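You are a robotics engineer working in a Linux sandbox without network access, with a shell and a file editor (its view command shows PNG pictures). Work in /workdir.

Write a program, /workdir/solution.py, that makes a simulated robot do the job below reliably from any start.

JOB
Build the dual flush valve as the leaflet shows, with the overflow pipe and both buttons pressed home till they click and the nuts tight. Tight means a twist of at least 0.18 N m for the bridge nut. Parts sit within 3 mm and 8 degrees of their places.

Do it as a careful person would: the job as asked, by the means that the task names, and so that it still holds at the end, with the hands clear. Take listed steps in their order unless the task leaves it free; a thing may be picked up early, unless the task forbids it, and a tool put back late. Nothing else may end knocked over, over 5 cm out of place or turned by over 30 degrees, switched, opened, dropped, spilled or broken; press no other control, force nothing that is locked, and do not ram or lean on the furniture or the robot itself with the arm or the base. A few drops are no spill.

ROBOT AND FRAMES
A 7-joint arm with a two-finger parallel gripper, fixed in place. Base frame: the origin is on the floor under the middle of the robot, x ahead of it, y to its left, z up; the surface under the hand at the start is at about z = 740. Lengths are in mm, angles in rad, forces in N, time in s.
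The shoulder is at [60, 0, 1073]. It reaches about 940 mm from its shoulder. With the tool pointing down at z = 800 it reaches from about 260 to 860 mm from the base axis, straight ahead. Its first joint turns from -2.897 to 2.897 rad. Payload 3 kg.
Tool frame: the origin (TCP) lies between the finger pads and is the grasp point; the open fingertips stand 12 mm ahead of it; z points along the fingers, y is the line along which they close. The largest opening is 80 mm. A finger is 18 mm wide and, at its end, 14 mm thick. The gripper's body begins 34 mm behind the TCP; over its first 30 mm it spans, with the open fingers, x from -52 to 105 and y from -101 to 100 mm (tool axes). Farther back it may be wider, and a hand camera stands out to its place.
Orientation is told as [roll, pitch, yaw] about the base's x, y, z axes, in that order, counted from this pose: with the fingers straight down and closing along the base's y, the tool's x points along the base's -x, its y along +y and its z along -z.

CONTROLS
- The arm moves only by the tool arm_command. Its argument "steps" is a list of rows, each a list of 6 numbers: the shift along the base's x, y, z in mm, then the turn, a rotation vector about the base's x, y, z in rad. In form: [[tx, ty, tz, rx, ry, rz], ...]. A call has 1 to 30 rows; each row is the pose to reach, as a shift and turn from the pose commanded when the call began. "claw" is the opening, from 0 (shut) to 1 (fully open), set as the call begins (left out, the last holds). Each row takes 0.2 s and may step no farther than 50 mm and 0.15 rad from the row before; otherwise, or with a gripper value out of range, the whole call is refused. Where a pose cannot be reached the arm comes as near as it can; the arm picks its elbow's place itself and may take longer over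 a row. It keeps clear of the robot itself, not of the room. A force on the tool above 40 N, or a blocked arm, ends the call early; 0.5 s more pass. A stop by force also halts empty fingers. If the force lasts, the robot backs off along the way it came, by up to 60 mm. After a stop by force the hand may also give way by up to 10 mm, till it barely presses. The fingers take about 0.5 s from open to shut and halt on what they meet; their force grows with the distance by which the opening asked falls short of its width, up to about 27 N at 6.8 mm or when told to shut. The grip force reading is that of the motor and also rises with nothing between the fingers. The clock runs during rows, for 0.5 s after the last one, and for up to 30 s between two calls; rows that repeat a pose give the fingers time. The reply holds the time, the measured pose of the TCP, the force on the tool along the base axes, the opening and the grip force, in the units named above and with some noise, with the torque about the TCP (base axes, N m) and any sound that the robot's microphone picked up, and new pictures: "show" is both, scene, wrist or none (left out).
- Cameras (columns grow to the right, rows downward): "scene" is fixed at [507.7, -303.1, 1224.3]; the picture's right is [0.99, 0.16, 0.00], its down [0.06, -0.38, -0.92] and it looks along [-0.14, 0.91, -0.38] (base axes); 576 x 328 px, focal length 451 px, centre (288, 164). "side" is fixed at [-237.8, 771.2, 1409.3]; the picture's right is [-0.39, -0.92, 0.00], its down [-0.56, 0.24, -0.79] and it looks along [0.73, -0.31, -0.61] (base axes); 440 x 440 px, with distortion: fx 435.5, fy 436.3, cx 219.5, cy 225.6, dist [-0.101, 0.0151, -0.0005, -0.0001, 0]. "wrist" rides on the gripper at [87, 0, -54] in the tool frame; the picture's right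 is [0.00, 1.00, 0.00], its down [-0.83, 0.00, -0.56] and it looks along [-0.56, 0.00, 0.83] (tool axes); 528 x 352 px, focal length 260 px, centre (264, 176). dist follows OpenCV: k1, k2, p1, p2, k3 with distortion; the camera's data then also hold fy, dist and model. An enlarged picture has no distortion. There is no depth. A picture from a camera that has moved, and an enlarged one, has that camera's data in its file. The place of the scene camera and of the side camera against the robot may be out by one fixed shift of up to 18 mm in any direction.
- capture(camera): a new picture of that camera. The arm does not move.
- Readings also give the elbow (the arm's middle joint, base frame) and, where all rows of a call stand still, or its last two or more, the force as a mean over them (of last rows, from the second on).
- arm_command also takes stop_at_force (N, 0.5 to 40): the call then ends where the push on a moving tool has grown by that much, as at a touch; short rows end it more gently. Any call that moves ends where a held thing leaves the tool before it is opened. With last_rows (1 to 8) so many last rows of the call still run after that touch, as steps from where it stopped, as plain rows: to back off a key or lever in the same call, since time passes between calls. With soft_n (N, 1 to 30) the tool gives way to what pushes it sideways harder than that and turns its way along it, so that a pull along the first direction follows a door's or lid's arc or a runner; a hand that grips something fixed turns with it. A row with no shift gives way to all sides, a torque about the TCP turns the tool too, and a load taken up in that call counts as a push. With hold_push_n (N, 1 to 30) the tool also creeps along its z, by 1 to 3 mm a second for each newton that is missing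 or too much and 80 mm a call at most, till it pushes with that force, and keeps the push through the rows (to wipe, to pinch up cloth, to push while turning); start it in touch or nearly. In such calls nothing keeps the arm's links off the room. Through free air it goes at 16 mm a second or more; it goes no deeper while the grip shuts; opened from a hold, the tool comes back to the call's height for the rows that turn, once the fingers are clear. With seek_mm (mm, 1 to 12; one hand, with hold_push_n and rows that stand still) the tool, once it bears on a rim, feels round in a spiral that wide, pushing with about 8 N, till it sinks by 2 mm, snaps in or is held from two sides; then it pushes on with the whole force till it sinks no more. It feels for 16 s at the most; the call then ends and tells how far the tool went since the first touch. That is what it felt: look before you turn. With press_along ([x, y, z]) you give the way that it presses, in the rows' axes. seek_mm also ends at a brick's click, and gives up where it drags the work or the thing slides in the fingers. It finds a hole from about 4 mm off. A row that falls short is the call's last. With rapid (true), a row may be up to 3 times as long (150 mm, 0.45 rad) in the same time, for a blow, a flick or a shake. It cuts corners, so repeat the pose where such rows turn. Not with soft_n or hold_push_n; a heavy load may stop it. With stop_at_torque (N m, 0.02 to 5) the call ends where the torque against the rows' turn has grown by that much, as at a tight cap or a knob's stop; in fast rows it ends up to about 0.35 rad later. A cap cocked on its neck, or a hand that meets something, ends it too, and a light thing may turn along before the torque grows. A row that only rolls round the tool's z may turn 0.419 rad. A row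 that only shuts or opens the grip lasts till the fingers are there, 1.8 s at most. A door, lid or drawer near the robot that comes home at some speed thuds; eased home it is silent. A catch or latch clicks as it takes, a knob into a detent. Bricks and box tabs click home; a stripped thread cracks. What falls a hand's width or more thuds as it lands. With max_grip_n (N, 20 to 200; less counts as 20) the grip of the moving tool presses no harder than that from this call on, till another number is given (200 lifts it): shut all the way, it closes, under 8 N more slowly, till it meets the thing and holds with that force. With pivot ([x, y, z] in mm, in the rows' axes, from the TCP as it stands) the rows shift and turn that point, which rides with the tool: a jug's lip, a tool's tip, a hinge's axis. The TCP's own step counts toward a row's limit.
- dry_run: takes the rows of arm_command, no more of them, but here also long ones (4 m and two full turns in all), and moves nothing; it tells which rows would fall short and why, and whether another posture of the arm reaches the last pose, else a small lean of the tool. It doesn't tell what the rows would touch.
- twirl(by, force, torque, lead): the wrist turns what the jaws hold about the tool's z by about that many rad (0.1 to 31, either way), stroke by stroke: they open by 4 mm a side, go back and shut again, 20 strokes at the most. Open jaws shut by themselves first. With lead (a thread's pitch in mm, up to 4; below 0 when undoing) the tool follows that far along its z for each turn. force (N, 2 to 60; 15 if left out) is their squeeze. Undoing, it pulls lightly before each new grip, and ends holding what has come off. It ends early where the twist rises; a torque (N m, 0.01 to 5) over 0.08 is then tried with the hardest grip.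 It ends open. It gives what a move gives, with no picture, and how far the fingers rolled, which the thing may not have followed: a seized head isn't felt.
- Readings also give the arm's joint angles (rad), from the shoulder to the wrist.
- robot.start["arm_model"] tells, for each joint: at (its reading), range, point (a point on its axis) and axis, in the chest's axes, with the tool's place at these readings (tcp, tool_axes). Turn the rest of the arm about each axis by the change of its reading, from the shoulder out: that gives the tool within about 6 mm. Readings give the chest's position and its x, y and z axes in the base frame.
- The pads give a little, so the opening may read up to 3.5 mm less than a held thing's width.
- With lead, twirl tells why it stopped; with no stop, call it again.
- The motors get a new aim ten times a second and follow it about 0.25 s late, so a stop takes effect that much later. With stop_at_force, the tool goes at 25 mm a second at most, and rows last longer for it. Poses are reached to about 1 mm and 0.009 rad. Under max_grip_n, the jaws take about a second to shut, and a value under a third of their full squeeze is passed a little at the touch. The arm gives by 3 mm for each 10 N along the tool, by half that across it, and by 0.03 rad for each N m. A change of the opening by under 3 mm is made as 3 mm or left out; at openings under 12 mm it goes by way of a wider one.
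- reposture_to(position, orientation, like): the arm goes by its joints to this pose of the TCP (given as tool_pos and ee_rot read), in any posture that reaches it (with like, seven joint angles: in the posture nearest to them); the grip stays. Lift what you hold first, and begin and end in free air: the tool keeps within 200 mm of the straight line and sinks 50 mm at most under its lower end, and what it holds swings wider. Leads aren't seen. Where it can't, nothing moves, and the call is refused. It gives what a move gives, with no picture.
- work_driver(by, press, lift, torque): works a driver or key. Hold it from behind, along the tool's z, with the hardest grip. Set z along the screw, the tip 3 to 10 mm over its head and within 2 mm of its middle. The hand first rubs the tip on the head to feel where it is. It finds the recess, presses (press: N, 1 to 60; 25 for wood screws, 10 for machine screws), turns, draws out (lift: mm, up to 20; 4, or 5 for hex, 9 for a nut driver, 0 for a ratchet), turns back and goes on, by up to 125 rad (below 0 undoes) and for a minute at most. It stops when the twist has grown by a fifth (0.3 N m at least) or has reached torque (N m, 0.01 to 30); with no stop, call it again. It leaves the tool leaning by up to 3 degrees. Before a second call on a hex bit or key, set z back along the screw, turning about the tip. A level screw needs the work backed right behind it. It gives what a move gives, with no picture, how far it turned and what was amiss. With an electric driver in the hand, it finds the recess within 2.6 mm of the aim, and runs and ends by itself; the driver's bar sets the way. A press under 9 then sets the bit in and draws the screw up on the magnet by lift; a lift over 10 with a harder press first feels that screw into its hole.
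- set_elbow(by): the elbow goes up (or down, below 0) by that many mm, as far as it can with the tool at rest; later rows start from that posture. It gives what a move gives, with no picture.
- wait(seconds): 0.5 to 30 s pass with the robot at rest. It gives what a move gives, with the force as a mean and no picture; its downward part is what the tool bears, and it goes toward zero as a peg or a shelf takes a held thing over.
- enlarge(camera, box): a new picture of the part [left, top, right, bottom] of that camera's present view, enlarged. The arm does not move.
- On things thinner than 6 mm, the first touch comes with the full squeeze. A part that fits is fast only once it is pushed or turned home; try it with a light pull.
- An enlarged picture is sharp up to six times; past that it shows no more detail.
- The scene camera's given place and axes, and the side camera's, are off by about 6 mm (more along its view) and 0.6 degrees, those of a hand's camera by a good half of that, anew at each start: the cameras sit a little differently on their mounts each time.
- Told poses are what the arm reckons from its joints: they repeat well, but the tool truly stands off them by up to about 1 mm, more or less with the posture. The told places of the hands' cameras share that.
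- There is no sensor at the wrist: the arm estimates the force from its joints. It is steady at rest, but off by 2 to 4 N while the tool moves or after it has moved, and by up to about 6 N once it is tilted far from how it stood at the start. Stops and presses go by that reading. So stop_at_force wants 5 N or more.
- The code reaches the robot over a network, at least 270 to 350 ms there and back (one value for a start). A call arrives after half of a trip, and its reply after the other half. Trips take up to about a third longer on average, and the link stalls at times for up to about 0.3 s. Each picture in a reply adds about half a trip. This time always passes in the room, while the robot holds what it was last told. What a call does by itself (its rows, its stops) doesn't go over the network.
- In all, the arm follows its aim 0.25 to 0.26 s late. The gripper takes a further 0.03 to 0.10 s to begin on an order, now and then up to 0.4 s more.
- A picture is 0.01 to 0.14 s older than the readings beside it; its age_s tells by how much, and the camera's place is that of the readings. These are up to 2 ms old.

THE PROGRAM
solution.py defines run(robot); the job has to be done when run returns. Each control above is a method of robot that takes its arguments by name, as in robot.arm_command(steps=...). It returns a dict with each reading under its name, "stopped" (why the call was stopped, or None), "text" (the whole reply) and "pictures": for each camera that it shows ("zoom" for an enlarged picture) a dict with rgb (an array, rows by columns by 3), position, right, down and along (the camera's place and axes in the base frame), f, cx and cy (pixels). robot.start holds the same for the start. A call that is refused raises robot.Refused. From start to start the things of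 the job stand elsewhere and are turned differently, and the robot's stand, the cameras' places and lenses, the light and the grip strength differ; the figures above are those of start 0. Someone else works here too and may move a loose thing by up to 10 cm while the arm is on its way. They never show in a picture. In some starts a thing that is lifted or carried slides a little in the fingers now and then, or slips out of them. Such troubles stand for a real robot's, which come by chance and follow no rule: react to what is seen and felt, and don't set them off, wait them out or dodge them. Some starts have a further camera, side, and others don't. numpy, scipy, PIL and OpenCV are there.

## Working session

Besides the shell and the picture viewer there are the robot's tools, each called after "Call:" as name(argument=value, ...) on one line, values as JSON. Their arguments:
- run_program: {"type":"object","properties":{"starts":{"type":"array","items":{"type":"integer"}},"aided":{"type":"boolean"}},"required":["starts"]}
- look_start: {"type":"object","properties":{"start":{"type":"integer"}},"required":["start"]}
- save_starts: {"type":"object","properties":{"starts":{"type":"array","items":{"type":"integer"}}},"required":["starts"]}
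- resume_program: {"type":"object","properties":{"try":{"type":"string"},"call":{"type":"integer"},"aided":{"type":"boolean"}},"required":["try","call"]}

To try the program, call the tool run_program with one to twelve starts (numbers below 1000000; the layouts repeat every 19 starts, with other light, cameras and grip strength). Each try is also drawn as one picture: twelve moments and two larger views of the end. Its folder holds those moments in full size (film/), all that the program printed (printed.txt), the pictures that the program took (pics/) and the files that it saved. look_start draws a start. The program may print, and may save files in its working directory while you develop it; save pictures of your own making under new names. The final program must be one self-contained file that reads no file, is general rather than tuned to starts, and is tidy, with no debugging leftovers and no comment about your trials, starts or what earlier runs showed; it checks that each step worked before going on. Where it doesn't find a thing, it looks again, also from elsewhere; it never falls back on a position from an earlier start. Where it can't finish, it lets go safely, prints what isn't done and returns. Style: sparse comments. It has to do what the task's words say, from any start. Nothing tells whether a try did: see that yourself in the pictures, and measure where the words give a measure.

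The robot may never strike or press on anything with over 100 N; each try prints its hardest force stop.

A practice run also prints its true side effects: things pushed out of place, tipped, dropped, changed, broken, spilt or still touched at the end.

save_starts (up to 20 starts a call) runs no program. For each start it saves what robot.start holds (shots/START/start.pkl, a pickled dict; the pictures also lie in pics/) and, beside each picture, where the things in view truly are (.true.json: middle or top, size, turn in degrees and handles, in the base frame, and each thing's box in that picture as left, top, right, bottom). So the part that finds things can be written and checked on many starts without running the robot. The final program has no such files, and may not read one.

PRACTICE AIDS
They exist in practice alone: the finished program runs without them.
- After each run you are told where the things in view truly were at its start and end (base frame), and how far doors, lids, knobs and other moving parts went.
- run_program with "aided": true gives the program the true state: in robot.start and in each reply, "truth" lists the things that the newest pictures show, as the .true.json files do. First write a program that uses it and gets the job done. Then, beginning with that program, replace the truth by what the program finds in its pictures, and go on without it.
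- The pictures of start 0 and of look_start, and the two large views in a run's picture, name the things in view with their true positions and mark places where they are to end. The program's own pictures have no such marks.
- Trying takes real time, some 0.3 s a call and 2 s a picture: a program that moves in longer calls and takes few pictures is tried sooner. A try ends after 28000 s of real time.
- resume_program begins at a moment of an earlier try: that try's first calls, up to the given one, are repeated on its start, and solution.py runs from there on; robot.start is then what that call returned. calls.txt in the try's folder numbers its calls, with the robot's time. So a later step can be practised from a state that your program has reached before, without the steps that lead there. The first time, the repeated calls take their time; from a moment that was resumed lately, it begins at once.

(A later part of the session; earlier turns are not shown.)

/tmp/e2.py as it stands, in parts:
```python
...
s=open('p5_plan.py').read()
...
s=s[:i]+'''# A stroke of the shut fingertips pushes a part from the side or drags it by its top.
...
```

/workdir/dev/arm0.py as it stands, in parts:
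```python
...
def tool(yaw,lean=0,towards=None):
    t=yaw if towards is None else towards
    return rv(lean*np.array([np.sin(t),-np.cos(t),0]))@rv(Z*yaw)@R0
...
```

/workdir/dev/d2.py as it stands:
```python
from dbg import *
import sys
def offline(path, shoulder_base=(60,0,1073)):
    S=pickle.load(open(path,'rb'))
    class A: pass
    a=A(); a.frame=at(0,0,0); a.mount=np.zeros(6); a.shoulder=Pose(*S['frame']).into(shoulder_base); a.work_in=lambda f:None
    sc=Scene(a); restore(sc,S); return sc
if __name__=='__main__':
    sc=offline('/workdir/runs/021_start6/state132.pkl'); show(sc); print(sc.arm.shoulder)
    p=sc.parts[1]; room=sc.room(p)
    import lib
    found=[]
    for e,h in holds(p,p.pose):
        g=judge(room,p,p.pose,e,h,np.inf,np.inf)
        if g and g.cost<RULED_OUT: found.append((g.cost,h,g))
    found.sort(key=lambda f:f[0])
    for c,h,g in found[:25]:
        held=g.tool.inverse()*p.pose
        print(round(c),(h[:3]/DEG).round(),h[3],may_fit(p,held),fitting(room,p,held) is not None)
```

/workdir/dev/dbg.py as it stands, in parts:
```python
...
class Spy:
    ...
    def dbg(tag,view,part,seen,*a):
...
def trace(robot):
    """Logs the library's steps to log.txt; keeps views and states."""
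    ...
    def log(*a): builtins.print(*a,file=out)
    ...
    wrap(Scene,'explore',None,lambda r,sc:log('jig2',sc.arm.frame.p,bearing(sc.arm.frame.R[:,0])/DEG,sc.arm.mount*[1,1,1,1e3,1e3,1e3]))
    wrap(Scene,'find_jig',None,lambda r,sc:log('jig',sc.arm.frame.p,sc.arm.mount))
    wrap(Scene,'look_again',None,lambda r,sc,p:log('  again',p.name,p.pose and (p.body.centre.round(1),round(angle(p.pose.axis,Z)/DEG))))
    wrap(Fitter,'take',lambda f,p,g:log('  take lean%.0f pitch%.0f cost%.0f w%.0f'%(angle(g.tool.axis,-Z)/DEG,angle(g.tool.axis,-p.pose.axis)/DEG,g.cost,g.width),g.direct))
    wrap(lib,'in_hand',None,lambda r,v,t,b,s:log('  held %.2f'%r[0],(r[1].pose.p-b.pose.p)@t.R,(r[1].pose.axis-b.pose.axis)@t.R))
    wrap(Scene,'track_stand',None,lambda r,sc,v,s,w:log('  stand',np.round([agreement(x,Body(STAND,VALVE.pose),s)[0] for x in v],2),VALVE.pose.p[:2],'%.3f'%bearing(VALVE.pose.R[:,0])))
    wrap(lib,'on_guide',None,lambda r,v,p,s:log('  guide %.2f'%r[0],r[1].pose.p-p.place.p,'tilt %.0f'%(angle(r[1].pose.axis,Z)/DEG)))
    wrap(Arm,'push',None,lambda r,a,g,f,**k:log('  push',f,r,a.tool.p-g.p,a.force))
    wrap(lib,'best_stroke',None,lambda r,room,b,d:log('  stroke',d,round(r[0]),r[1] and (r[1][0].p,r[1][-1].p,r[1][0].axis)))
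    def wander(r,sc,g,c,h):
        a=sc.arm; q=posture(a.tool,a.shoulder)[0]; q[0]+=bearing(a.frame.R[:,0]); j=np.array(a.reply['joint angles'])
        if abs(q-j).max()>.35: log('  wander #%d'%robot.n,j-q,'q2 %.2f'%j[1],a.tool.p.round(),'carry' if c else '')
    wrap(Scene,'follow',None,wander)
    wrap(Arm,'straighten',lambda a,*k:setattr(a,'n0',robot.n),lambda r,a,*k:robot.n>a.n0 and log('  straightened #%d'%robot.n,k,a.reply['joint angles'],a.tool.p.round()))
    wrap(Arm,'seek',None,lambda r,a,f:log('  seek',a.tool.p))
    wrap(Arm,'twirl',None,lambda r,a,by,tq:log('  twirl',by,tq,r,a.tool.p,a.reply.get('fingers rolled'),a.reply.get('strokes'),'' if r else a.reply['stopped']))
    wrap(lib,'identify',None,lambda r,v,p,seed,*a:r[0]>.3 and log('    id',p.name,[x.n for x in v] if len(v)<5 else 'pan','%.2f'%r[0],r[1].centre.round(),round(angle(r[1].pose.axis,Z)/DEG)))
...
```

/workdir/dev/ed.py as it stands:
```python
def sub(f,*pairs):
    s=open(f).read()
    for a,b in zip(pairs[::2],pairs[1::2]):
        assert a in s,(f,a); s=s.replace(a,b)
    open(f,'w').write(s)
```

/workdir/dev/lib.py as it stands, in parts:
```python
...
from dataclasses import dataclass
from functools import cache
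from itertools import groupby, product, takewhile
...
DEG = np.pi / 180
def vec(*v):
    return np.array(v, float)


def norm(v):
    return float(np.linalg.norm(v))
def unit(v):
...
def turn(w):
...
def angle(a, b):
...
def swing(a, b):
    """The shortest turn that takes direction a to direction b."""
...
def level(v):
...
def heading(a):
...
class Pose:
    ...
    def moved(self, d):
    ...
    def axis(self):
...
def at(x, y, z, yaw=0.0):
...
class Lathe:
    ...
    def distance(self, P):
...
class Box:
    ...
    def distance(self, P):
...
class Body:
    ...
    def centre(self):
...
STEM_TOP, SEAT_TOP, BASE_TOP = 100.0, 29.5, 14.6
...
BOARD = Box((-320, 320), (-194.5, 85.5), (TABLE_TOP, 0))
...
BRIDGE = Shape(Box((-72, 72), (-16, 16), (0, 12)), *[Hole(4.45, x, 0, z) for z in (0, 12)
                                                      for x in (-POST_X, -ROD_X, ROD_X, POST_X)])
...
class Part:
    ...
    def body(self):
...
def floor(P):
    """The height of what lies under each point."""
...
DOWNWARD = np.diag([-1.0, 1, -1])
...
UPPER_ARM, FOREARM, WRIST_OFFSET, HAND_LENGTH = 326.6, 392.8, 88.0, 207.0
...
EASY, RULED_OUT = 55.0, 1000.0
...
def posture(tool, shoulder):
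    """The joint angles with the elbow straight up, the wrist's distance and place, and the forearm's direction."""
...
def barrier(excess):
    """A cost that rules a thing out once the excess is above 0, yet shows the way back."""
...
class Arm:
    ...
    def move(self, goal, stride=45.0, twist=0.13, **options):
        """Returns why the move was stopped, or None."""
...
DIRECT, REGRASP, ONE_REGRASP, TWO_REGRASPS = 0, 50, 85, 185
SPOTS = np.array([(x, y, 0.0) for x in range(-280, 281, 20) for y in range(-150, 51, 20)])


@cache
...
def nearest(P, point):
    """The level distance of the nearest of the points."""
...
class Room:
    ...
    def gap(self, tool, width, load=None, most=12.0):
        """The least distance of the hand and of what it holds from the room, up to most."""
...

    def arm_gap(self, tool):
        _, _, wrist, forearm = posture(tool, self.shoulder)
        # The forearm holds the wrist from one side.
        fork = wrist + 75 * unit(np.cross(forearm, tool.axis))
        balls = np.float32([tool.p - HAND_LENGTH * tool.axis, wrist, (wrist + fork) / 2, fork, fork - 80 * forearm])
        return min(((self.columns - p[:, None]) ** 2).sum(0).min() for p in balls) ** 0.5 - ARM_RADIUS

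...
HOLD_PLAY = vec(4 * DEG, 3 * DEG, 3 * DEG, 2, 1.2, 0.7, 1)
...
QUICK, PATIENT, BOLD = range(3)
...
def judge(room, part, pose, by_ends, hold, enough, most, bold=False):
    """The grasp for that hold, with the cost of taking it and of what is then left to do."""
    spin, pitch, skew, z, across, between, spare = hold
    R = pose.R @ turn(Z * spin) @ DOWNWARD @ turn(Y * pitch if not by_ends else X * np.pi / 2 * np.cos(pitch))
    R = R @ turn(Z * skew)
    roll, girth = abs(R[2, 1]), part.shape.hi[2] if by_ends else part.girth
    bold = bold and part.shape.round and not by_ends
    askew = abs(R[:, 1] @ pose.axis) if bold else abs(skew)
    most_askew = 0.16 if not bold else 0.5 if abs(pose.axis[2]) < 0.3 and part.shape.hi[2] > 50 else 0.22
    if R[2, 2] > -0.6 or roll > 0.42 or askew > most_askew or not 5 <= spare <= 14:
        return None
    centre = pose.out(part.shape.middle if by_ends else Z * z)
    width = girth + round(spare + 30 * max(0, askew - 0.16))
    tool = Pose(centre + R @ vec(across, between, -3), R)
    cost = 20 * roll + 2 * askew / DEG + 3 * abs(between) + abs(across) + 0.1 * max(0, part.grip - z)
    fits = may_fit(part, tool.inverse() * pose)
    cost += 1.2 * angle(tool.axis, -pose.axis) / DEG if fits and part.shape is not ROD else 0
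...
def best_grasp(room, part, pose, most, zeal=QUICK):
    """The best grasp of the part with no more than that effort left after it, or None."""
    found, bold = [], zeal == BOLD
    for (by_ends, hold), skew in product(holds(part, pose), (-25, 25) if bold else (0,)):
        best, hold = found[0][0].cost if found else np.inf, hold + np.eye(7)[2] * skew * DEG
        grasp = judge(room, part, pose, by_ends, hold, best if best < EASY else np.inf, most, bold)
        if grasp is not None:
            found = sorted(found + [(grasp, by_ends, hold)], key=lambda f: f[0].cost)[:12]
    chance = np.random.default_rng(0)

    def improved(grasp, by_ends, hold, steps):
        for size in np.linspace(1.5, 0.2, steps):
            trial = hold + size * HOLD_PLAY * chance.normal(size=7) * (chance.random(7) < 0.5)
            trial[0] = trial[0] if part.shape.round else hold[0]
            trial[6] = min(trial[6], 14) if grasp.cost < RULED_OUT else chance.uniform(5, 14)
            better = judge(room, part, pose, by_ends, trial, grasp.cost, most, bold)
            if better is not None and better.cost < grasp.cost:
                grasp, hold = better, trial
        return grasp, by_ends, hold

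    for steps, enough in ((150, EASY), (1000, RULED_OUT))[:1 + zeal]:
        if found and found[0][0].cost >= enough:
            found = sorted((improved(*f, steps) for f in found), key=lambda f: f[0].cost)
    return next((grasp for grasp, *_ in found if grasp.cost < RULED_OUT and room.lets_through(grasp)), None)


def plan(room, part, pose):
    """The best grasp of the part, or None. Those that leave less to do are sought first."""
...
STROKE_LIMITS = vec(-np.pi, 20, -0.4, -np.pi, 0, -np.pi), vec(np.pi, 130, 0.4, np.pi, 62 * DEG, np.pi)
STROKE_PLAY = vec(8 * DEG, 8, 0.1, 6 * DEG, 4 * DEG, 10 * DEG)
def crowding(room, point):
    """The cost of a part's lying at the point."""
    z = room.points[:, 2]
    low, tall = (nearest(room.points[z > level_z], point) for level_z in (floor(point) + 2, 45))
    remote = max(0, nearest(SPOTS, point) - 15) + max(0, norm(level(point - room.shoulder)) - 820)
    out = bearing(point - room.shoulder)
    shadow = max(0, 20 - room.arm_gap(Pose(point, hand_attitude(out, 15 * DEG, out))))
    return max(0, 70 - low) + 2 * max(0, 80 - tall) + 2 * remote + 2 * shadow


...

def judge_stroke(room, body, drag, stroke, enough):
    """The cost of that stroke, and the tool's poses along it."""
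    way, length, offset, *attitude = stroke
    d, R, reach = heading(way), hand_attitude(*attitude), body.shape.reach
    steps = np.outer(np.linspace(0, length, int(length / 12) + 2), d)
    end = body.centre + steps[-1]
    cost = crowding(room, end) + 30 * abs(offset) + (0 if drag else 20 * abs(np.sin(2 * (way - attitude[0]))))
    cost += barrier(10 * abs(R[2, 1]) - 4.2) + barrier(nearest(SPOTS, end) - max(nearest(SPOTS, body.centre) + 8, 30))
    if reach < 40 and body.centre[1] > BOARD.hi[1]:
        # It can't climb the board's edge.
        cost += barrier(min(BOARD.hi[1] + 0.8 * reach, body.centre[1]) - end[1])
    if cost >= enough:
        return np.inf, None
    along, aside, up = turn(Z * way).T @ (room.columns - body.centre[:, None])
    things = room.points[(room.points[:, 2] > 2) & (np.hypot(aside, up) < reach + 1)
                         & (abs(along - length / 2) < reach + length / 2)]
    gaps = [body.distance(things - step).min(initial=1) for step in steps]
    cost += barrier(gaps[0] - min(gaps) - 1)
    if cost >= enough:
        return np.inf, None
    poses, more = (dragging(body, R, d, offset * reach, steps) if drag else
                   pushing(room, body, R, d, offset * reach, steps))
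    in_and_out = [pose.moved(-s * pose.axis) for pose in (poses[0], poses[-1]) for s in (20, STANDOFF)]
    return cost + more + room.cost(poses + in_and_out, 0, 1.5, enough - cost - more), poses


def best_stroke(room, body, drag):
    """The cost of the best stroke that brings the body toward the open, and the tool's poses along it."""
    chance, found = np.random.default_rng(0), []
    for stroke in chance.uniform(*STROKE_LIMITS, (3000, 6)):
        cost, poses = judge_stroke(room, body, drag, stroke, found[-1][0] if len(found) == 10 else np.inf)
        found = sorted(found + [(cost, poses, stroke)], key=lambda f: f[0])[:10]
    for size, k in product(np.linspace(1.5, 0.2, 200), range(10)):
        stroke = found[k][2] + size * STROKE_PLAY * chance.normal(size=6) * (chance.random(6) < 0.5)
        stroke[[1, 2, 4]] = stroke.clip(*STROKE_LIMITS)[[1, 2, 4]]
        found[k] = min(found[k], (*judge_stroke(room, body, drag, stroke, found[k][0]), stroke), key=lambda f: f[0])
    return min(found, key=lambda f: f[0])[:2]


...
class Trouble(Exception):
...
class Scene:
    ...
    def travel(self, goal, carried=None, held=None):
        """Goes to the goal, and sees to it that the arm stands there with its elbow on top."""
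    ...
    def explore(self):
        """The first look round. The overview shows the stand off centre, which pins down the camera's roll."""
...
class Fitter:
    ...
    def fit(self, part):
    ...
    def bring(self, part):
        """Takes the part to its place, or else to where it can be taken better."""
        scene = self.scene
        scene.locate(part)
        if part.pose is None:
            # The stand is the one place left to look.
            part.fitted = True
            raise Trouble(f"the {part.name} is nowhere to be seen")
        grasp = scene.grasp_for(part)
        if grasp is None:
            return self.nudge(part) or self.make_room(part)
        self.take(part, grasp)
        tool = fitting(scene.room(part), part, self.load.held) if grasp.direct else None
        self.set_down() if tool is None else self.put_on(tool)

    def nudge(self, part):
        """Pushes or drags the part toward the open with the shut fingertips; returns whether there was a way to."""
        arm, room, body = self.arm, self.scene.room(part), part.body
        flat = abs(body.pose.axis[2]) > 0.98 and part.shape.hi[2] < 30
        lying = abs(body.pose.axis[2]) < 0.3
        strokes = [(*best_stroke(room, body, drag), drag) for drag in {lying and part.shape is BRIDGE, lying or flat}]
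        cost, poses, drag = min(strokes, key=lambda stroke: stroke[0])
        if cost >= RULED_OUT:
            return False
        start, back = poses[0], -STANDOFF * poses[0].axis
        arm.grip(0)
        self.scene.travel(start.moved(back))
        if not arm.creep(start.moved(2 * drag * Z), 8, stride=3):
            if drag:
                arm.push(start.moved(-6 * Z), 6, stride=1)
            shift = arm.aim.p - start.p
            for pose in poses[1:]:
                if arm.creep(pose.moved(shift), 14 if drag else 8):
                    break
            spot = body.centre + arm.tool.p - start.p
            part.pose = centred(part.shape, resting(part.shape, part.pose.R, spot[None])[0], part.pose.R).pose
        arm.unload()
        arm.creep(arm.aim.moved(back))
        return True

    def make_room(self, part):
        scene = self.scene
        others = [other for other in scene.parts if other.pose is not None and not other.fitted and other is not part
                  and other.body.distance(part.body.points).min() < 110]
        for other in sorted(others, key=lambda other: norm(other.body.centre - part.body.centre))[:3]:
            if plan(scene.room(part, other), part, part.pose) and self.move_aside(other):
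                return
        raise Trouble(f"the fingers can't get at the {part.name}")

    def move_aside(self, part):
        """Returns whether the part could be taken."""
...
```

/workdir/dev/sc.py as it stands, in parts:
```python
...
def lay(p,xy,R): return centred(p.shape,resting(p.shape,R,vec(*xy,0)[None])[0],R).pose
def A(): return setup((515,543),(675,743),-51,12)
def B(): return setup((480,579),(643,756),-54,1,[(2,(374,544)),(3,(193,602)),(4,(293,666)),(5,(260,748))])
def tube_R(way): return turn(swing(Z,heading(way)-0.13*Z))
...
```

```bash
cd /workdir/dev; grep -n "class Box" -A32 p1_shapes.py | grep -n "def " ; python - <<'EOF'
from ed import sub
sub('p5_plan.py',
'''(-25, 25) if bold else (0,)):''','''(-30, -10, 10, 30) if bold else (0,)):''',
'''0.5 if abs(pose.axis[2]) < 0.3 and part.shape.hi[2] > 50 else 0.22''','''0.64 if abs(pose.axis[2]) < 0.3 and part.shape.hi[2] > 50 else 0.22''',
'''    chance = np.random.default_rng(0)

    def improved''','''
    def improved''',
'''hold + size * HOLD_PLAY * chance.normal(size=7) * (chance.random(7) < 0.5)''','''hold + size * HOLD_PLAY * CHANCE.normal(size=7) * (CHANCE.random(7) < 0.5)''',
'''else chance.uniform(5, 14)''','''else CHANCE.uniform(5, 14)''',
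'''for y in range(-150, 51, 20)])
''','''for y in range(-150, 51, 20)])
CHANCE = np.random.default_rng(0)
''',
'''    return max(0, 70 - low) + 2 * max(0, 80 - tall) + 2 * remote + 2 * shadow
''','''    edge = max(0, 32 - BOARD.distance(level(point)[None])[0]) * (floor(point) < 0)
    return max(0, 70 - low) + 2 * max(0, 80 - tall) + 2 * remote + 2 * shadow + 4 * edge
''',
'''def judge_stroke(room, body, drag, stroke, enough):
    """The cost of that stroke, and the tool's poses along it."""''','''def judge_stroke(room, body, drag, worst, stroke, enough):
    """The cost of that stroke, and the tool's poses along it. It has to end less crowded than worst."""''',
'''    cost = crowding(room, end) + 30 * abs(offset) + (0 if drag else 20 * abs(np.sin(2 * (way - attitude[0]))))
''','''    cost = crowding(room, end)
    cost += barrier((cost - worst) / 10) + 30 * abs(offset) + (0 if drag else 20 * abs(np.sin(2 * (way - attitude[0]))))
''',
'''max(nearest(SPOTS, body.centre) + 8, 30))''','''max(nearest(SPOTS, body.centre) + 20, 30))''',
'''def best_stroke(room, body, drag):
    """The cost of the best stroke that brings the body toward the open, and the tool's poses along it."""
    chance, found = np.random.default_rng(0), []
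    for stroke in chance.uniform(*STROKE_LIMITS, (3000, 6)):
        cost, poses = judge_stroke(room, body, drag, stroke, found[-1][0] if len(found) == 10 else np.inf)
''','''def best_stroke(room, body, drag, gain):
    """The cost of the best stroke that brings the body so much toward the open, and the tool's poses along it."""
    judged, found = partial(judge_stroke, room, body, drag, max(crowding(room, body.centre) - gain, 30)), []
    for stroke in CHANCE.uniform(*STROKE_LIMITS, (3000, 6)):
        cost, poses = judged(stroke, found[-1][0] if len(found) == 10 else np.inf)
''',
'''STROKE_PLAY * chance.normal(size=6) * (chance.random(6) < 0.5)''','''STROKE_PLAY * CHANCE.normal(size=6) * (CHANCE.random(6) < 0.5)''',
'''(*judge_stroke(room, body, drag, stroke, found[k][0]), stroke)''','''(*judged(stroke, found[k][0]), stroke)''')
sub('p0_head.py','from functools import cache','from functools import cache, partial')
sub('p7_work.py',
'''        if grasp is None:
            return self.nudge(part) or self.make_room(part)
''','''        if grasp is None and (self.nudge(part) or self.make_room(part)):
            return
        grasp = grasp or best_grasp(scene.room(part), part, part.pose, TWO_REGRASPS, BOLD)
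        if grasp is None:
            raise Trouble(f"the fingers can't get at the {part.name}")
''',
'''        strokes = [(*best_stroke(room, body, drag), drag) for drag in {lying and part.shape is BRIDGE, lying or flat}]
''','''        # When nothing else has helped, any other place may be better.
        gain = 3 if self.setbacks < 5 else -100
        strokes = [(*best_stroke(room, body, drag, gain), drag)
                   for drag in {lying and part.shape is BRIDGE, lying or flat}]
''',
'''    def make_room(self, part):
        scene = self.scene
''','''    def make_room(self, part):
        """Moves a neighbour out of the way; returns whether there was one to move."""
        scene = self.scene
''',
'''        for other in sorted(others, key=lambda other: norm(other.body.centre - part.body.centre))[:3]:
            if plan(scene.room(part, other), part, part.pose) and self.move_aside(other):
                return
        raise Trouble(f"the fingers can't get at the {part.name}")
''','''        others.sort(key=lambda other: norm(other.body.centre - part.body.centre))
        return any(plan(scene.room(part, other), part, part.pose) and self.move_aside(other) for other in others[:3])
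''')
sub('dbg.py',"lambda r,room,b,d:log('  stroke'","lambda r,room,b,d,g:log('  stroke'")
EOF
sh build.sh; awk 'length>120' lib.py; cat > sf.py <<'EOF'
from sc import *
def rescue(room,p,pose,tag=''):
    t0=time.time(); txt='%s %s %s ax%s:'%(tag,p.name,Body(p.shape,pose).centre,pose.axis)
    for _ in range(5):
        g=None
        for most in (DIRECT,ONE_REGRASP,TWO_REGRASPS): g=g or best_grasp(room,p,pose,most)
        g=g or best_grasp(room,p,pose,TWO_REGRASPS,PATIENT)
        if g: txt+=' grasp l%.0f c%.0f'%(angle(g.tool.axis,-Z)/DEG,g.cost); break
        b=Body(p.shape,pose); flat=abs(pose.axis[2])>.98 and p.shape.hi[2]<30; lying=abs(pose.axis[2])<.3
        c,P,drag=min([(*best_stroke(room,b,d,3),d) for d in {lying and p.shape is BRIDGE,lying or flat}],key=lambda s:s[0])
        if c>=RULED_OUT:
            g=best_grasp(room,p,pose,TWO_REGRASPS,BOLD)
            txt+=' BOLD l%.0f c%.0f askew%.0f'%(angle(g.tool.axis,-Z)/DEG,g.cost,np.arcsin(abs(g.tool.R[:,1]@pose.axis))/DEG) if g else ' FAIL'; break
        d=P[-1].p-P[0].p; pose=lay(p,(b.centre+d-(0 if drag else 4)*unit(d))[:2],pose.R)
        txt+=' %s l%.0f %s'%('drag' if drag else 'push',angle(P[0].axis,-Z)/DEG,Body(p.shape,pose).centre[:2])
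    print(txt,'%.0fs'%(time.time()-t0),flush=True)
if __name__=='__main__':
  if sys.argv[1]=='0':
    jig,room,p,foot=A()
    rescue(room,p,lay(p,(112,102),turn(X*np.pi)))
  else:
    jig,room,p,foot=B()
    for way in 215,205: rescue(room,p,lay(p,(-167,129),tube_R(way*DEG)))
    jig,room,p,foot=A(); rescue(room,p,lay(p,(112,94),turn(-X*np.pi/2)))
EOF
time sh par.sh sf.py >/dev/null; cat /tmp/a.txt /tmp/b.txt; cat drv.py; sed -n 1,54p dbg.py
```

```text
2:66-    def __init__(self, xs, ys, zs):
6:70-    def inside(self, P):
9:73-    def distance(self, P):
13:77-    def skin(self, gap):
18:82-    def hulls(self):
21:85-    def edges(self, eye, gap):
30:94-    def __init__(self, r, x, y, z):
33:97-    def distance(self, P):
 large button [112. 102.  -2.] ax[ 0. -0. -1.]: FAIL 84s
 lift tube [-167.   129.     7.2] ax[-0.8 -0.6 -0.1]: BOLD l38 c327 askew37 55s
 lift tube [-167.   129.     7.2] ax[-0.9 -0.4 -0.1]: drag l56 [-195.4  111.1] drag l41 [-244.    70.7] grasp l24 c187 96s
 large button [112.  94.   6.] ax[0. 1. 0.]: grasp l16 c176 8s
import sys; sys.path.insert(0,'/workdir/dev')
import dbg, lib
def run(robot):
    robot=dbg.Spy(robot); dbg.trace(robot); lib.run(robot)
"""Development wrapper: logs calls and saves overlays."""
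import lib, pickle, time, cv2, numpy as np
from lib import *
np.set_printoptions(precision=2, suppress=True, linewidth=200)
class Spy:
    def __init__(s, robot): s.r=robot; s.start=robot.start; s.Refused=robot.Refused; s.n=0; s.loud=False; s.truth={}; s.t=0; s.take(robot.start)
    def take(s,r):
        s.t=r.get('t',s.t)
        for t in r.get('truth') or []: s.truth[t['name']]=t
    def __getattr__(s,name):
        def call(**kw):
            r=getattr(s.r,name)(**kw); s.n+=1; s.take(r)
            if name not in ('enlarge','capture','dry_run','twirl') or r.get('heard'):
                known=('t','tool_pos','ee_rot','contact_force','ft_torque','width','finger_force','joint angles','elbow','joints allow a turn about the tool\'s z of','chest position','chest axes','stops so far')
                extra=[l for l in r['text'].split('\n') if l.split(':')[0] not in known]
                if s.loud or extra and not all(e.startswith(('mean force','fingers rolled','strokes')) for e in extra) or r.get('stopped'):
                    print('  #%d %s'%(s.n,name),[k for k in kw if k!='steps'],'F',r['contact_force'],'w',r['width'],[e[:200] if 'as much as was asked' not in e else e[:17] for e in extra])
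            return r
        return call
def overlay(view,bodies,name):
    im=cv2.resize(view.rgb[...,::-1].copy(),None,fx=1,fy=1)
    for b,col in zip(bodies,[(0,0,255),(0,255,0),(255,0,255),(0,255,255)]*9):
        for u,v in view.outline(b)[1]:
            if 0<=u<im.shape[1]-1 and 0<=v<im.shape[0]-1: im[int(round(v)),int(round(u))]=col
    cv2.imwrite(name,im)
def state(scene):
    a=scene.arm
    return dict(valve=(VALVE.pose.p,VALVE.pose.R),frame=(a.frame.p,a.frame.R),mount=a.mount.copy(),white=a.white,fixed=scene.fixed_points,leaf=(scene.fixed[2].pose.p,scene.fixed[2].pose.R),parts=[(None if p.pose is None else (p.pose.p,p.pose.R),p.fitted) for p in scene.parts],more=[(p.lift,p.locked,p.done) for p in scene.parts],surveys=scene.surveys)
def restore(scene,S):
    a=scene.arm; a.work_in(Pose(*S['frame'])); a.mount[:]=S['mount']; a.white=S['white']; VALVE.pose=Pose(*S['valve']) if 'valve' in S else ORIGIN; scene.fixed_points=S['fixed']; scene.fixed.append(Body(LEAFLET,Pose(*S['leaf'])))
    for p,(pose,f) in zip(scene.parts,S['parts']): p.pose=pose and Pose(*pose); p.fitted=p.done=f
    for p,m in zip(scene.parts,S.get('more',())): p.lift,p.locked,p.done=m
    scene.surveys=S.get('surveys',1)
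def show(scene):
    for p in scene.parts: print('  ',p.name,None if p.pose is None else (p.body.centre.round(1),round(angle(p.pose.axis,Z)/DEG)))

def resume(robot,path):
    """A Fitter in the state saved at path."""
    robot=Spy(robot); r=dict(robot.wait(seconds=0.5)); r['arm_model']={'point':[[60.,0,0]]}; robot.start=r
    f=Fitter(robot); restore(f.scene,pickle.load(open(path,'rb'))); robot.n+=int(path.split('state')[1][:-4]); return robot,f

def hooks(f):
    arm=f.arm; sc=f.scene; f.kept=[]
    def dbg(tag,view,part,seen,*a):
        print(tag,*[np.array(x) for x in a]); overlay(view,[seen],'%s%d_%d.png'%(tag,sc.parts.index(part),f.robot.n))
    def keep(tag,view,part,body):
        f.kept.append(dict(tag=tag,n=f.robot.n,k=sc.parts.index(part),view={k:v for k,v in view.__dict__.items() if k!='cache'},pose=(body.pose.p,body.pose.R),tool=(arm.tool.p,arm.tool.R),width=arm.width,valve=(VALVE.pose.p,VALVE.pose.R)))
    f.dbg=dbg; f.keep=keep
def thaw(d):
    v=View.__new__(View); v.__dict__.update(d); v.cache={}; return v

def trace(robot):
    """Logs the library's steps to log.txt; keeps views and states."""
    import builtins, os
real	2m38.532s
user	4m0.663s
sys	0m0.470s
```

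```bash
cd /workdir/dev; python - <<'EOF'
from ed import sub
sub('p5_plan.py',
'''        best, hold = found[0][0].cost if found else np.inf, hold + np.eye(7)[2] * skew * DEG
        grasp = judge(room, part, pose, by_ends, hold, best if best < EASY else np.inf, most, bold)
        if grasp is not None:
            found = sorted(found + [(grasp, by_ends, hold)], key=lambda f: f[0].cost)[:12]
''','''        best, hold = found[0][0].cost if found else np.inf, hold + vec(0, 0, skew * DEG, 0, 0, 0, 0)
        grasp = judge(room, part, pose, by_ends, hold, best if best < EASY else np.inf, most, bold)
        if grasp is None:
            continue
        # A long search starts from grasps that differ.
        alike = [f for f in found if zeal and norm(f[0].tool.R - grasp.tool.R) < 0.2]
        if all(grasp.cost < f[0].cost for f in alike):
            found = [f for f in found if not any(f is other for other in alike)] + [(grasp, by_ends, hold)]
            found = sorted(found, key=lambda f: f[0].cost)[:12]
''',
'''    for size, k in product(np.linspace(1.5, 0.2, 200), range(10)):
        stroke = found[k][2] + size * STROKE_PLAY * CHANCE.normal(size=6) * (CHANCE.random(6) < 0.5)
        stroke[[1, 2, 4]] = stroke.clip(*STROKE_LIMITS)[[1, 2, 4]]
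        found[k] = min(found[k], (*judged(stroke, found[k][0]), stroke), key=lambda f: f[0])
    return min(found, key=lambda f: f[0])[:2]
''','''    for steps, widest in (200, 1.5), (500, 3):
        for size, k in product(np.geomspace(widest, 0.2, steps), range(10)):
            stroke = found[k][2] + size * STROKE_PLAY * CHANCE.normal(size=6) * (CHANCE.random(6) < 0.5)
            stroke[[1, 2, 4]] = stroke.clip(*STROKE_LIMITS)[[1, 2, 4]]
            found[k] = min(found[k], (*judged(stroke, found[k][0]), stroke), key=lambda f: f[0])
        cost, poses, _ = min(found, key=lambda f: f[0])
        if cost < RULED_OUT:
            break
    return cost, poses
''')
EOF
sh build.sh; awk 'length>120' lib.py; grep -n wait ../runs/044_start234/calls.txt | head -3
cat > res234.py <<'EOF'
import sys; sys.path.insert(0,'/workdir/dev')
import dbg, lib, time
def run(robot):
    robot=dbg.Spy(robot); r=dict(robot.wait(seconds=0.5)); r['arm_model']={'point':[[60.,0,0]]}; robot.start=r; dbg.trace(robot)
    t0=time.time(); old=lib.Fitter.bring
    def bring(f,p):
        if time.time()-t0>720: raise robot.Refused('time')
        old(f,p)
    lib.Fitter.bring=bring
    f=lib.Fitter(robot); seal=f.scene.parts[0]; seal.fitted=seal.done=True; seal.pose=None
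    f.arm.move(f.arm.tool.moved(100*lib.Z))
    f.scene.explore()
    try: f.fit(f.scene.parts[1])
    except (lib.Trouble,robot.Refused) as e: print('stopped',e)
    print('done',f.scene.parts[1].done)
EOF
time sh par.sh g0.py
```

```text
142:142 240.0 s wait
170:170 298.6 s wait
245:245 449.2 s wait
 0 28s ltub:[l10 p10 g12 c42] rnut:[l10 p10 g5 c49] brod:[l20 p90 g5 c168 ax]>(197,-145 l0 t90)[l40 p50 g7 c47]
 1 31s ltub:[l24 p116 g4 c215]>(256,-54 l26 t90)[l41 p57 g10 c104]>(220,-70 l48 t9)[l0 p0 g12 c19] vbri:[l5 p5 g12 c40] brod:[l5 p5 g12 c22] sbut:[l28 p56 g12 c121]>(-240,-150 l24 t32)[l0 p0 g12 c20]
 2 22s ltub:[l10 p10 g12 c43] lnut:[l21 p70 g12 c122]>(-220,-150 l48 t22)[l0 p0 g12 c19] sbut:[l0 p0 g3 c45] lbut:[l13 p41 g5 c132]>(180,-130 l26 t15)[l0 p0 g12 c20]
 3  5s sflo:[l5 p5 g9 c35] lnut:[l10 p10 g10 c41]
 4 31s grod:[l5 p5 g10 c26] brod:[l12 p85 g4 c134]>(-195,-124 l5 t90)[l40 p50 g9 c44]
 5 46s sflo:[l13 p10 g12 c44] grod:[l9 p99 g8 c111]>(152,-110 l9 t90)[l40 p50 g12 c47] sbut:[l10 p10 g8 c44]
 6 16s ltub:[l14 p14 g12 c51] lbut:[l8 p8 g6 c49]
 7  6s grod:[l5 p5 g12 c23] lbut:[l15 p15 g11 c55]
 8  5s rnut:[l10 p10 g10 c39] grod:[l5 p5 g7 c24]
 9 23s ltub:[l15 p15 g12 c54] sflo:[l26 p0 g9 c51] rnut:[l0 p46 g12 c74]>(-220,-150 l46 t0)[l0 p0 g12 c20] grod:[l5 p5 g7 c26]
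10  4s
11 29s vbri:[l35 p35 g6 c104]>(-140,-150 l35 t0)[l0 p0 g12 c21] rnut:[l22 p65 g2 c221]>(-140,-150 l45 t20)[l0 p0 g12 c19] lbut:[l5 p5 g8 c36]
12 32s brin:[l24 p1 g5 c61] lnut:[l3 p45 g12 c77]>(-160,-130 l45 t0)[l0 p0 g9 c19] brod:[l15 p15 g9 c27]
13  9s brin:[l22 p0 g12 c46] vbri:[l0 p0 g8 c48]
14  5s rnut:[l5 p5 g5 c36]
15 13s lnut:[l10 p10 g6 c50] rnut:[l0 p49 g12 c83]>(-200,-130 l45 t4)[l0 p0 g12 c20]
16  6s rnut:[l5 p15 g11 c41] grod:[l10 p10 g8 c26]
17  5s lnut:[l15 p5 g12 c38]
18  8s grod:[l15 p15 g6 c33] sbut:[l18 p15 g12 c54]
real	2m47.676s
user	5m22.090s
sys	0m0.125s
```

```bash
cd /workdir/dev; cp res234.py ../solution.py
```

```text
(no output)
```

Call:
resume_program(try="044_start234", call=170)

```text
start 234: the program ran to its end; ended at 832 s after 258 calls; force stops 0; side effects: none; picture: runs/045_start234/film.png
truly, at the start (base frame, mm): flush seal middle [402.0, 699.0, 761.0], turned -45.0 degrees; lift tube middle [367.0, 779.0, 789.0], turned -91.0 degrees; ballast ring middle [374.0, 544.0, 754.0], turned 113.0 degrees; large float middle [193.0, 602.0, 762.0], turned -166.0 degrees; small float middle [293.0, 666.0, 759.0], turned 30.0 degrees; valve bridge middle [453.0, 370.0, 755.0], turned 131.0 degrees; green push rod middle [504.0, 285.0, 777.0], turned 139.0 degrees; blue push rod middle [347.0, 436.0, 777.0], turned 49.0 degrees; overflow pipe middle [260.0, 748.0, 801.0], turned -45.0 degrees; bridge nut middle [711.0, 384.0, 756.0], turned -159.0 degrees; small flush button middle [605.0, 337.0, 756.0], turned 159.0 degrees; bridge nut middle [669.0, 419.0, 756.0], turned -116.0 degrees; large flush button middle [603.0, 457.0, 756.0], turned 50.0 degrees; flush valve board middle [441.0,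 540.0, 758.0], turned -45.0 degrees
truly, at the end (base frame, mm): flush seal middle [480.0, 579.0, 781.0], turned 33.0 degrees; lift tube middle [480.0, 579.0, 824.0], turned 27.0 degrees; ballast ring middle [374.0, 544.0, 754.0], turned 113.0 degrees; large float middle [193.0, 602.0, 762.0], turned -165.0 degrees; small float middle [293.0, 666.0, 759.0], turned 30.0 degrees; valve bridge middle [453.0, 370.0, 755.0], turned 131.0 degrees; green push rod middle [504.0, 285.0, 777.0], turned 140.0 degrees; blue push rod middle [347.0, 437.0, 777.0], turned 49.0 degrees; overflow pipe middle [260.0, 748.0, 801.0], turned -45.0 degrees; bridge nut middle [711.0, 384.0, 756.0], turned -158.0 degrees; small flush button middle [605.0, 337.0, 756.0], turned 159.0 degrees; bridge nut middle [669.0, 419.0, 756.0], turned -116.0 degrees; large flush button middle [603.0, 458.0, 756.0], turned 50.0 degrees; flush valve stand middle [488.0, 587.0, 831.0], turned -45.0 degrees; flush valve board middle [441.0, 540.0, 758.0], turned -45.0 degrees; flush valve leaflet middle [656.0, 766.0, 873.0], turned -58.0 degrees
done True
```

```bash
cd /workdir/dev; cp lib.py ../solution.py; grep -v "^    id" ../runs/045_start234/log.txt | cut -c1-220
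```

```text
jig [479.23 578.98 748.41] [ 2.82 -2.77 -2.59  0.    0.    0.  ]
  wander #42 [-0.35  0.04  0.43 -0.01 -0.28  0.02  0.16] q2 0.49 [187.  37. 310.] 
  wander #50 [-0.39  0.05  0.48 -0.01 -0.33  0.03  0.18] q2 0.53 [-18.  37. 311.] 
  wander #58 [-0.3   0.05  0.48 -0.01 -0.4   0.04  0.17] q2 0.77 [-224.   36.  314.] 
  wander #73 [-0.51  0.05  0.52 -0.01 -0.26  0.02  0.18] q2 0.36 [-175. -204.  158.] 
  wander #75 [-0.35  0.02  0.36 -0.   -0.17  0.01  0.12] q2 0.33 [-221. -233.  158.] 
  wander #96 [-0.38  0.07  0.5  -0.02 -0.42  0.05  0.22] q2 0.80 [220.  10. 152.] 
  missing [] tilted [('lift tube', 98)]
jig2 [479.19 578.95 748.49] -44.92835424278554 [ 2.79 -2.72 -3.02  0.41  3.54  2.25]
== bring lift tube #104 t473 real156
  wander #107 [-0.22  0.03  0.34 -0.01 -0.36  0.03  0.16] q2 0.97 [-143.   57.  138.] 
  again lift tube (array([-167.4,  130.4,    6.2]), 98)
== nudge lift tube #113 t486 real191
  stroke False 363 (array([-149.4 ,  108.46,    9.78]), array([-186.35,  105.65,    9.78]), array([-0.07,  0.45, -0.89]))
  stroke True 1359 (array([-134.14,  144.5 ,   47.69]), array([-170.48,   89.91,   47.69]), array([ 0.25,  0.72, -0.64]))
  wander #119 [-0.4   0.14  0.65 -0.08 -0.91  0.21  0.38] q2 1.25 [-146.   86.   55.] 
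  #120 arm_command ['stop_at_force'] F [0.2, 1.9, 1.5] w 0.0 ['the wrist leant on something, up to 31 N', 'stopped in row 10: the arm was blocked (hand on something outside); the commanded pose is now the measured one']
  #121 arm_command ['stop_at_force'] F [-0.3, 2.4, 1.1] w 0.0 ['the wrist leant on something, up to 12 N']
== bring lift tube #121 t540 real261
  wander #125 [-0.22  0.03  0.34 -0.01 -0.36  0.03  0.16] q2 0.97 [-143.   57.  138.] 
  again lift tube (array([-167.4,  130.4,    6.3]), 98)
== nudge lift tube #130 t557 real297
  stroke False 1532 (array([-141.19,  111.76,   19.95]), array([-238.07,   92.47,   19.95]), array([ 0.15,  0.47, -0.87]))
  stroke True 1353 (array([-133.9 ,  144.29,   47.89]), array([-173.81,   86.07,   47.89]), array([ 0.25,  0.72, -0.65]))
== make_room lift tube #130 t557 real356
  take lean38 pitch72 cost340 w44 False
  wander #135 [-0.18  0.03  0.3  -0.04 -0.35  0.12  0.11] q2 1.18 [-196.   77.   52.] 
  held 0.40 [  3.89  -0.5  -10.07] [-0.06  0.    0.18]
== set_down  #140 t611 real398
  wander #145 [-0.36  0.06  0.41 -0.02 -0.35  0.07  0.21] q2 0.75 [-148. -135.   54.] carry
== bring lift tube #149 t658 real460
  wander #154 [-0.53  0.04  0.54 -0.01 -0.24  0.02  0.17] q2 0.31 [ -79. -176.  161.] 
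  wander #156 [-0.39  0.02  0.39 -0.   -0.17  0.01  0.12] q2 0.29 [-130. -197.  161.] 
  again lift tube (array([-115.9, -151.6,   15. ]), 98)
  take lean41 pitch57 cost109 w36 False
  wander #161 [-0.21  0.04  0.37 -0.02 -0.28  0.07  0.12] q2 1.12 [-152. -127.   57.] 
  held 0.76 [ 0.17  0.2  -0.19] [ 0.01 -0.   -0.01]
== set_down  #166 t692 real488
  wander #171 [-1.07  0.53  1.05  0.1  -1.54 -0.43  0.95] q2 1.09 [-117. -150.   74.] carry
  wander #176 [-1.82  0.14  1.85 -0.   -0.12  0.01  0.09] q2 0.11 [ -94. -206.  330.] carry
  wander #179 [-1.06  0.51  1.04  0.1  -1.49 -0.44  0.92] q2 1.07 [-117. -150.   74.] carry
  #180 arm_command ['stop_at_force'] F [-0.2, 1.3, 2.2] w 19.8 ['stopped in row 11']
== bring lift tube #183 t739 real546
  wander #188 [-0.84  0.12  0.86 -0.01 -0.37  0.04  0.25] q2 0.35 [ -79. -175.  185.] 
  wander #191 [-0.66  0.06  0.67 -0.01 -0.26  0.02  0.18] q2 0.29 [-131. -197.  184.] 
  again lift tube (array([-110.9, -149.6,   40. ]), 0)
  take lean0 pitch0 cost19 w36 True
  wander #196 [-0.66  0.12  0.68 -0.03 -0.52  0.08  0.34] q2 0.56 [-111. -150.  118.] 
  held 0.77 [-0.3   0.03 -0.29] [ 0. -0.  0.]
  wander #205 [-0.48  0.11  0.64 -0.02 -0.48  0.07  0.25] q2 0.76 [ -0.  -0. 190.] carry
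  held 0.73 [0.13 0.1  0.04] [-0. -0.  0.]
  stand [0.62] [0.32 0.33] -0.001
  push 7 True [ 0.25 -0.2   0.33] [-0.28  0.57  1.4 ]
  push 33 False [-0.49  1.1   1.77] [ 0.63 -2.05 35.2 ]
== secure lift tube #246 t820 real691
  wander #250 [-0.58  0.12  0.71 -0.02 -0.44  0.06  0.26] q2 0.61 [ 34. -34. 220.] 
  wander #255 [-0.42  0.06  0.5  -0.01 -0.3   0.03  0.18] q2 0.55 [-20. -43. 219.] 
  stand [0.78 0.79] [0.14 0.33] -0.000
  guide 0.80 [-0.27  0.64  0.22] tilt 0
```

```bash
cd /workdir/dev; grep -l "leant" ../runs/0[34]*/log.txt | tr '\n' ' '; python - <<'EOF'
from ed import sub
sub('p5_plan.py',
'''    def arm_gap(self, tool):
        _, _, wrist, forearm = posture(tool, self.shoulder)
''','''    def arm_gap(self, tool, joints=None):
        """The least distance of the wrist from the room, with the elbow on top or with the wrist bent as in joints."""
        _, _, wrist, forearm = posture(tool, self.shoulder)
        if joints is not None:
            across = tool.R @ heading(np.pi - joints[6])
            wrist = tool.p - HAND_LENGTH * tool.axis - WRIST_OFFSET * across
            forearm = np.cos(joints[5]) * tool.axis + np.sin(joints[5]) * across
''')
sub('p7_work.py',
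'''        self.scene.travel(start.moved(back))
''','''        self.scene.travel(start.moved(back))
        if min(room.arm_gap(pose, arm.reply["joint angles"]) for pose in poses) < -5:
            return False
''')
EOF
sh build.sh; awk 'length>120' lib.py; cat > sg.py <<'EOF'
from d2 import *
sc=offline('/workdir/runs/045_start234/state104.pkl'); p=sc.parts[1]; room=sc.room(p)
ax=unit(vec(-.07,.45,-.89))
for yaw in range(0,360,10):
    R=turn(swing(-Z,ax))@turn(Z*yaw*DEG)@DOWNWARD; P=[Pose(vec(x,y,9.8),R) for x,y in((-149.4,108.5),(-186,105.6))]
    if room.cost(P,0,1.5)<2000:
        q=posture(P[0].moved(-50*ax),room.shoulder)[0]; q0=posture(P[0],room.shoulder)[0]
        print(yaw,round(room.cost(P,0,1.5)),'model',[round(room.arm_gap(t)) for t in P],'same',round(room.arm_gap(P[0],q0)),'measured',[round(room.arm_gap(t,q+[0,0,0,0,0,.21,.38])) for t in P],'hand',round(room.gap(P[0],0)))
EOF
python3 sg.py
```

```text
../runs/031_start106/log.txt ../runs/033_start201/log.txt ../runs/036_start410/log.txt ../runs/045_start234/log.txt 280 1163 model [4, 28] same 4 measured [-29, -4] hand 9
290 1164 model [4, 28] same 4 measured [-29, -4] hand 7
300 1168 model [4, 28] same 4 measured [-29, -4] hand 6
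310 1169 model [4, 28] same 4 measured [-29, -4] hand 11
```

```bash
cd /workdir/dev; for r in 033_start201 036_start410; do grep -B5 -A2 "leant" ../runs/$r/log.txt | cut -c1-200; echo; done; cp lib.py ../solution.py; cp lib.py ../solution_backup_v11.py
cat > sh.py <<'EOF'
from d2 import *
class Arm0:
    def __init__(s,sh): s.shoulder=sh; s.reply={'joint angles':[0,0,0,2,0,1.2,0]}; s.aim=s.tool=at(0,0,200); s.log=[]
    def grip(s,w): pass
    def creep(s,g,*a,**k): s.aim=s.tool=g
    def push(s,g,*a,**k): s.aim=s.tool=g
    def unload(s): pass
sc=offline('/workdir/runs/045_start234/state104.pkl'); f=Fitter.__new__(Fitter); f.arm=Arm0(sc.arm.shoulder); f.scene=sc; f.setbacks=0; f.load=None
def travel(g,*a): f.arm.aim=f.arm.tool=g; f.arm.reply['joint angles']=list(posture(g,sc.arm.shoulder)[0])
sc.travel=travel
p=sc.parts[2]; p.pose=at(-20,-40,BASE_TOP); t0=time.time(); print(f.nudge(p),p.body.centre,time.time()-t0)
EOF
timeout 200 python3 sh.py; cd /tmp; python3 -c "
import importlib.util
s=importlib.util.spec_from_file_location('solution','/workdir/solution.py'); m=importlib.util.module_from_spec(s); s.loader.exec_module(m); print('loads')"; grep -n "chance\|patient" /workdir/solution.py
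```

```text
  guide 0.67 [-0.81  0.55  0.76] tilt 0
== move_aside right bridge nut #388 t552 real778
    id right bridge nut [392, 396] 0.72 [-114.   93.    4.] 44
  again right bridge nut (array([-113.9,   92.6,    3.5]), 44)
  take lean17 pitch61 cost138 w39 False
  #403 arm_command ['stop_at_force'] F [-2.0, -0.3, -0.8] w 39.2 ['the wrist leant on something, up to 7 N']
  #404 arm_command ['claw'] F [-1.6, -0.5, -1.2] w 26.5 ['mean force: [-1.78, -0.27, -0.69]', 'the wrist leant on something, up to 7 N']
  #405 arm_command ['stop_at_force'] F [-1.8, 0.7, -1.5] w 26.5 ['the wrist leant on something, up to 7 N']
  held 0.77 [-0.01  0.39  0.33] [-0. -0. -0.]
== set_down  #406 t629 real844

  guide 0.80 [ 0.56 -0.7   0.25] tilt 0
== move_aside right bridge nut #546 t910 real1189
    id right bridge nut [550, 553] 0.74 [-114.   93.    3.] 44
  again right bridge nut (array([-113.8,   93.2,    3.1]), 44)
  take lean18 pitch61 cost137 w41 False
  #561 arm_command ['stop_at_force'] F [-0.5, 1.8, 1.1] w 40.9 ['the wrist leant on something, up to 8 N']
  #562 arm_command ['claw'] F [-0.6, 1.7, 1.2] w 26.6 ['mean force: [-0.51, 1.76, 1.17]', 'the wrist leant on something, up to 6 N']
  #563 arm_command ['stop_at_force'] F [0.6, 2.1, 0.3] w 26.6 ['the wrist leant on something, up to 5 N']
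  held 0.74 [0.08 0.44 0.34] [-0.    0.   -0.01]
== set_down  #564 t990 real1258

True [-141.58  -29.76    5.5 ] 33.54090690612793
loads
698:    """The belief needed in a part: chance likenesses are rarer for long ones."""
```

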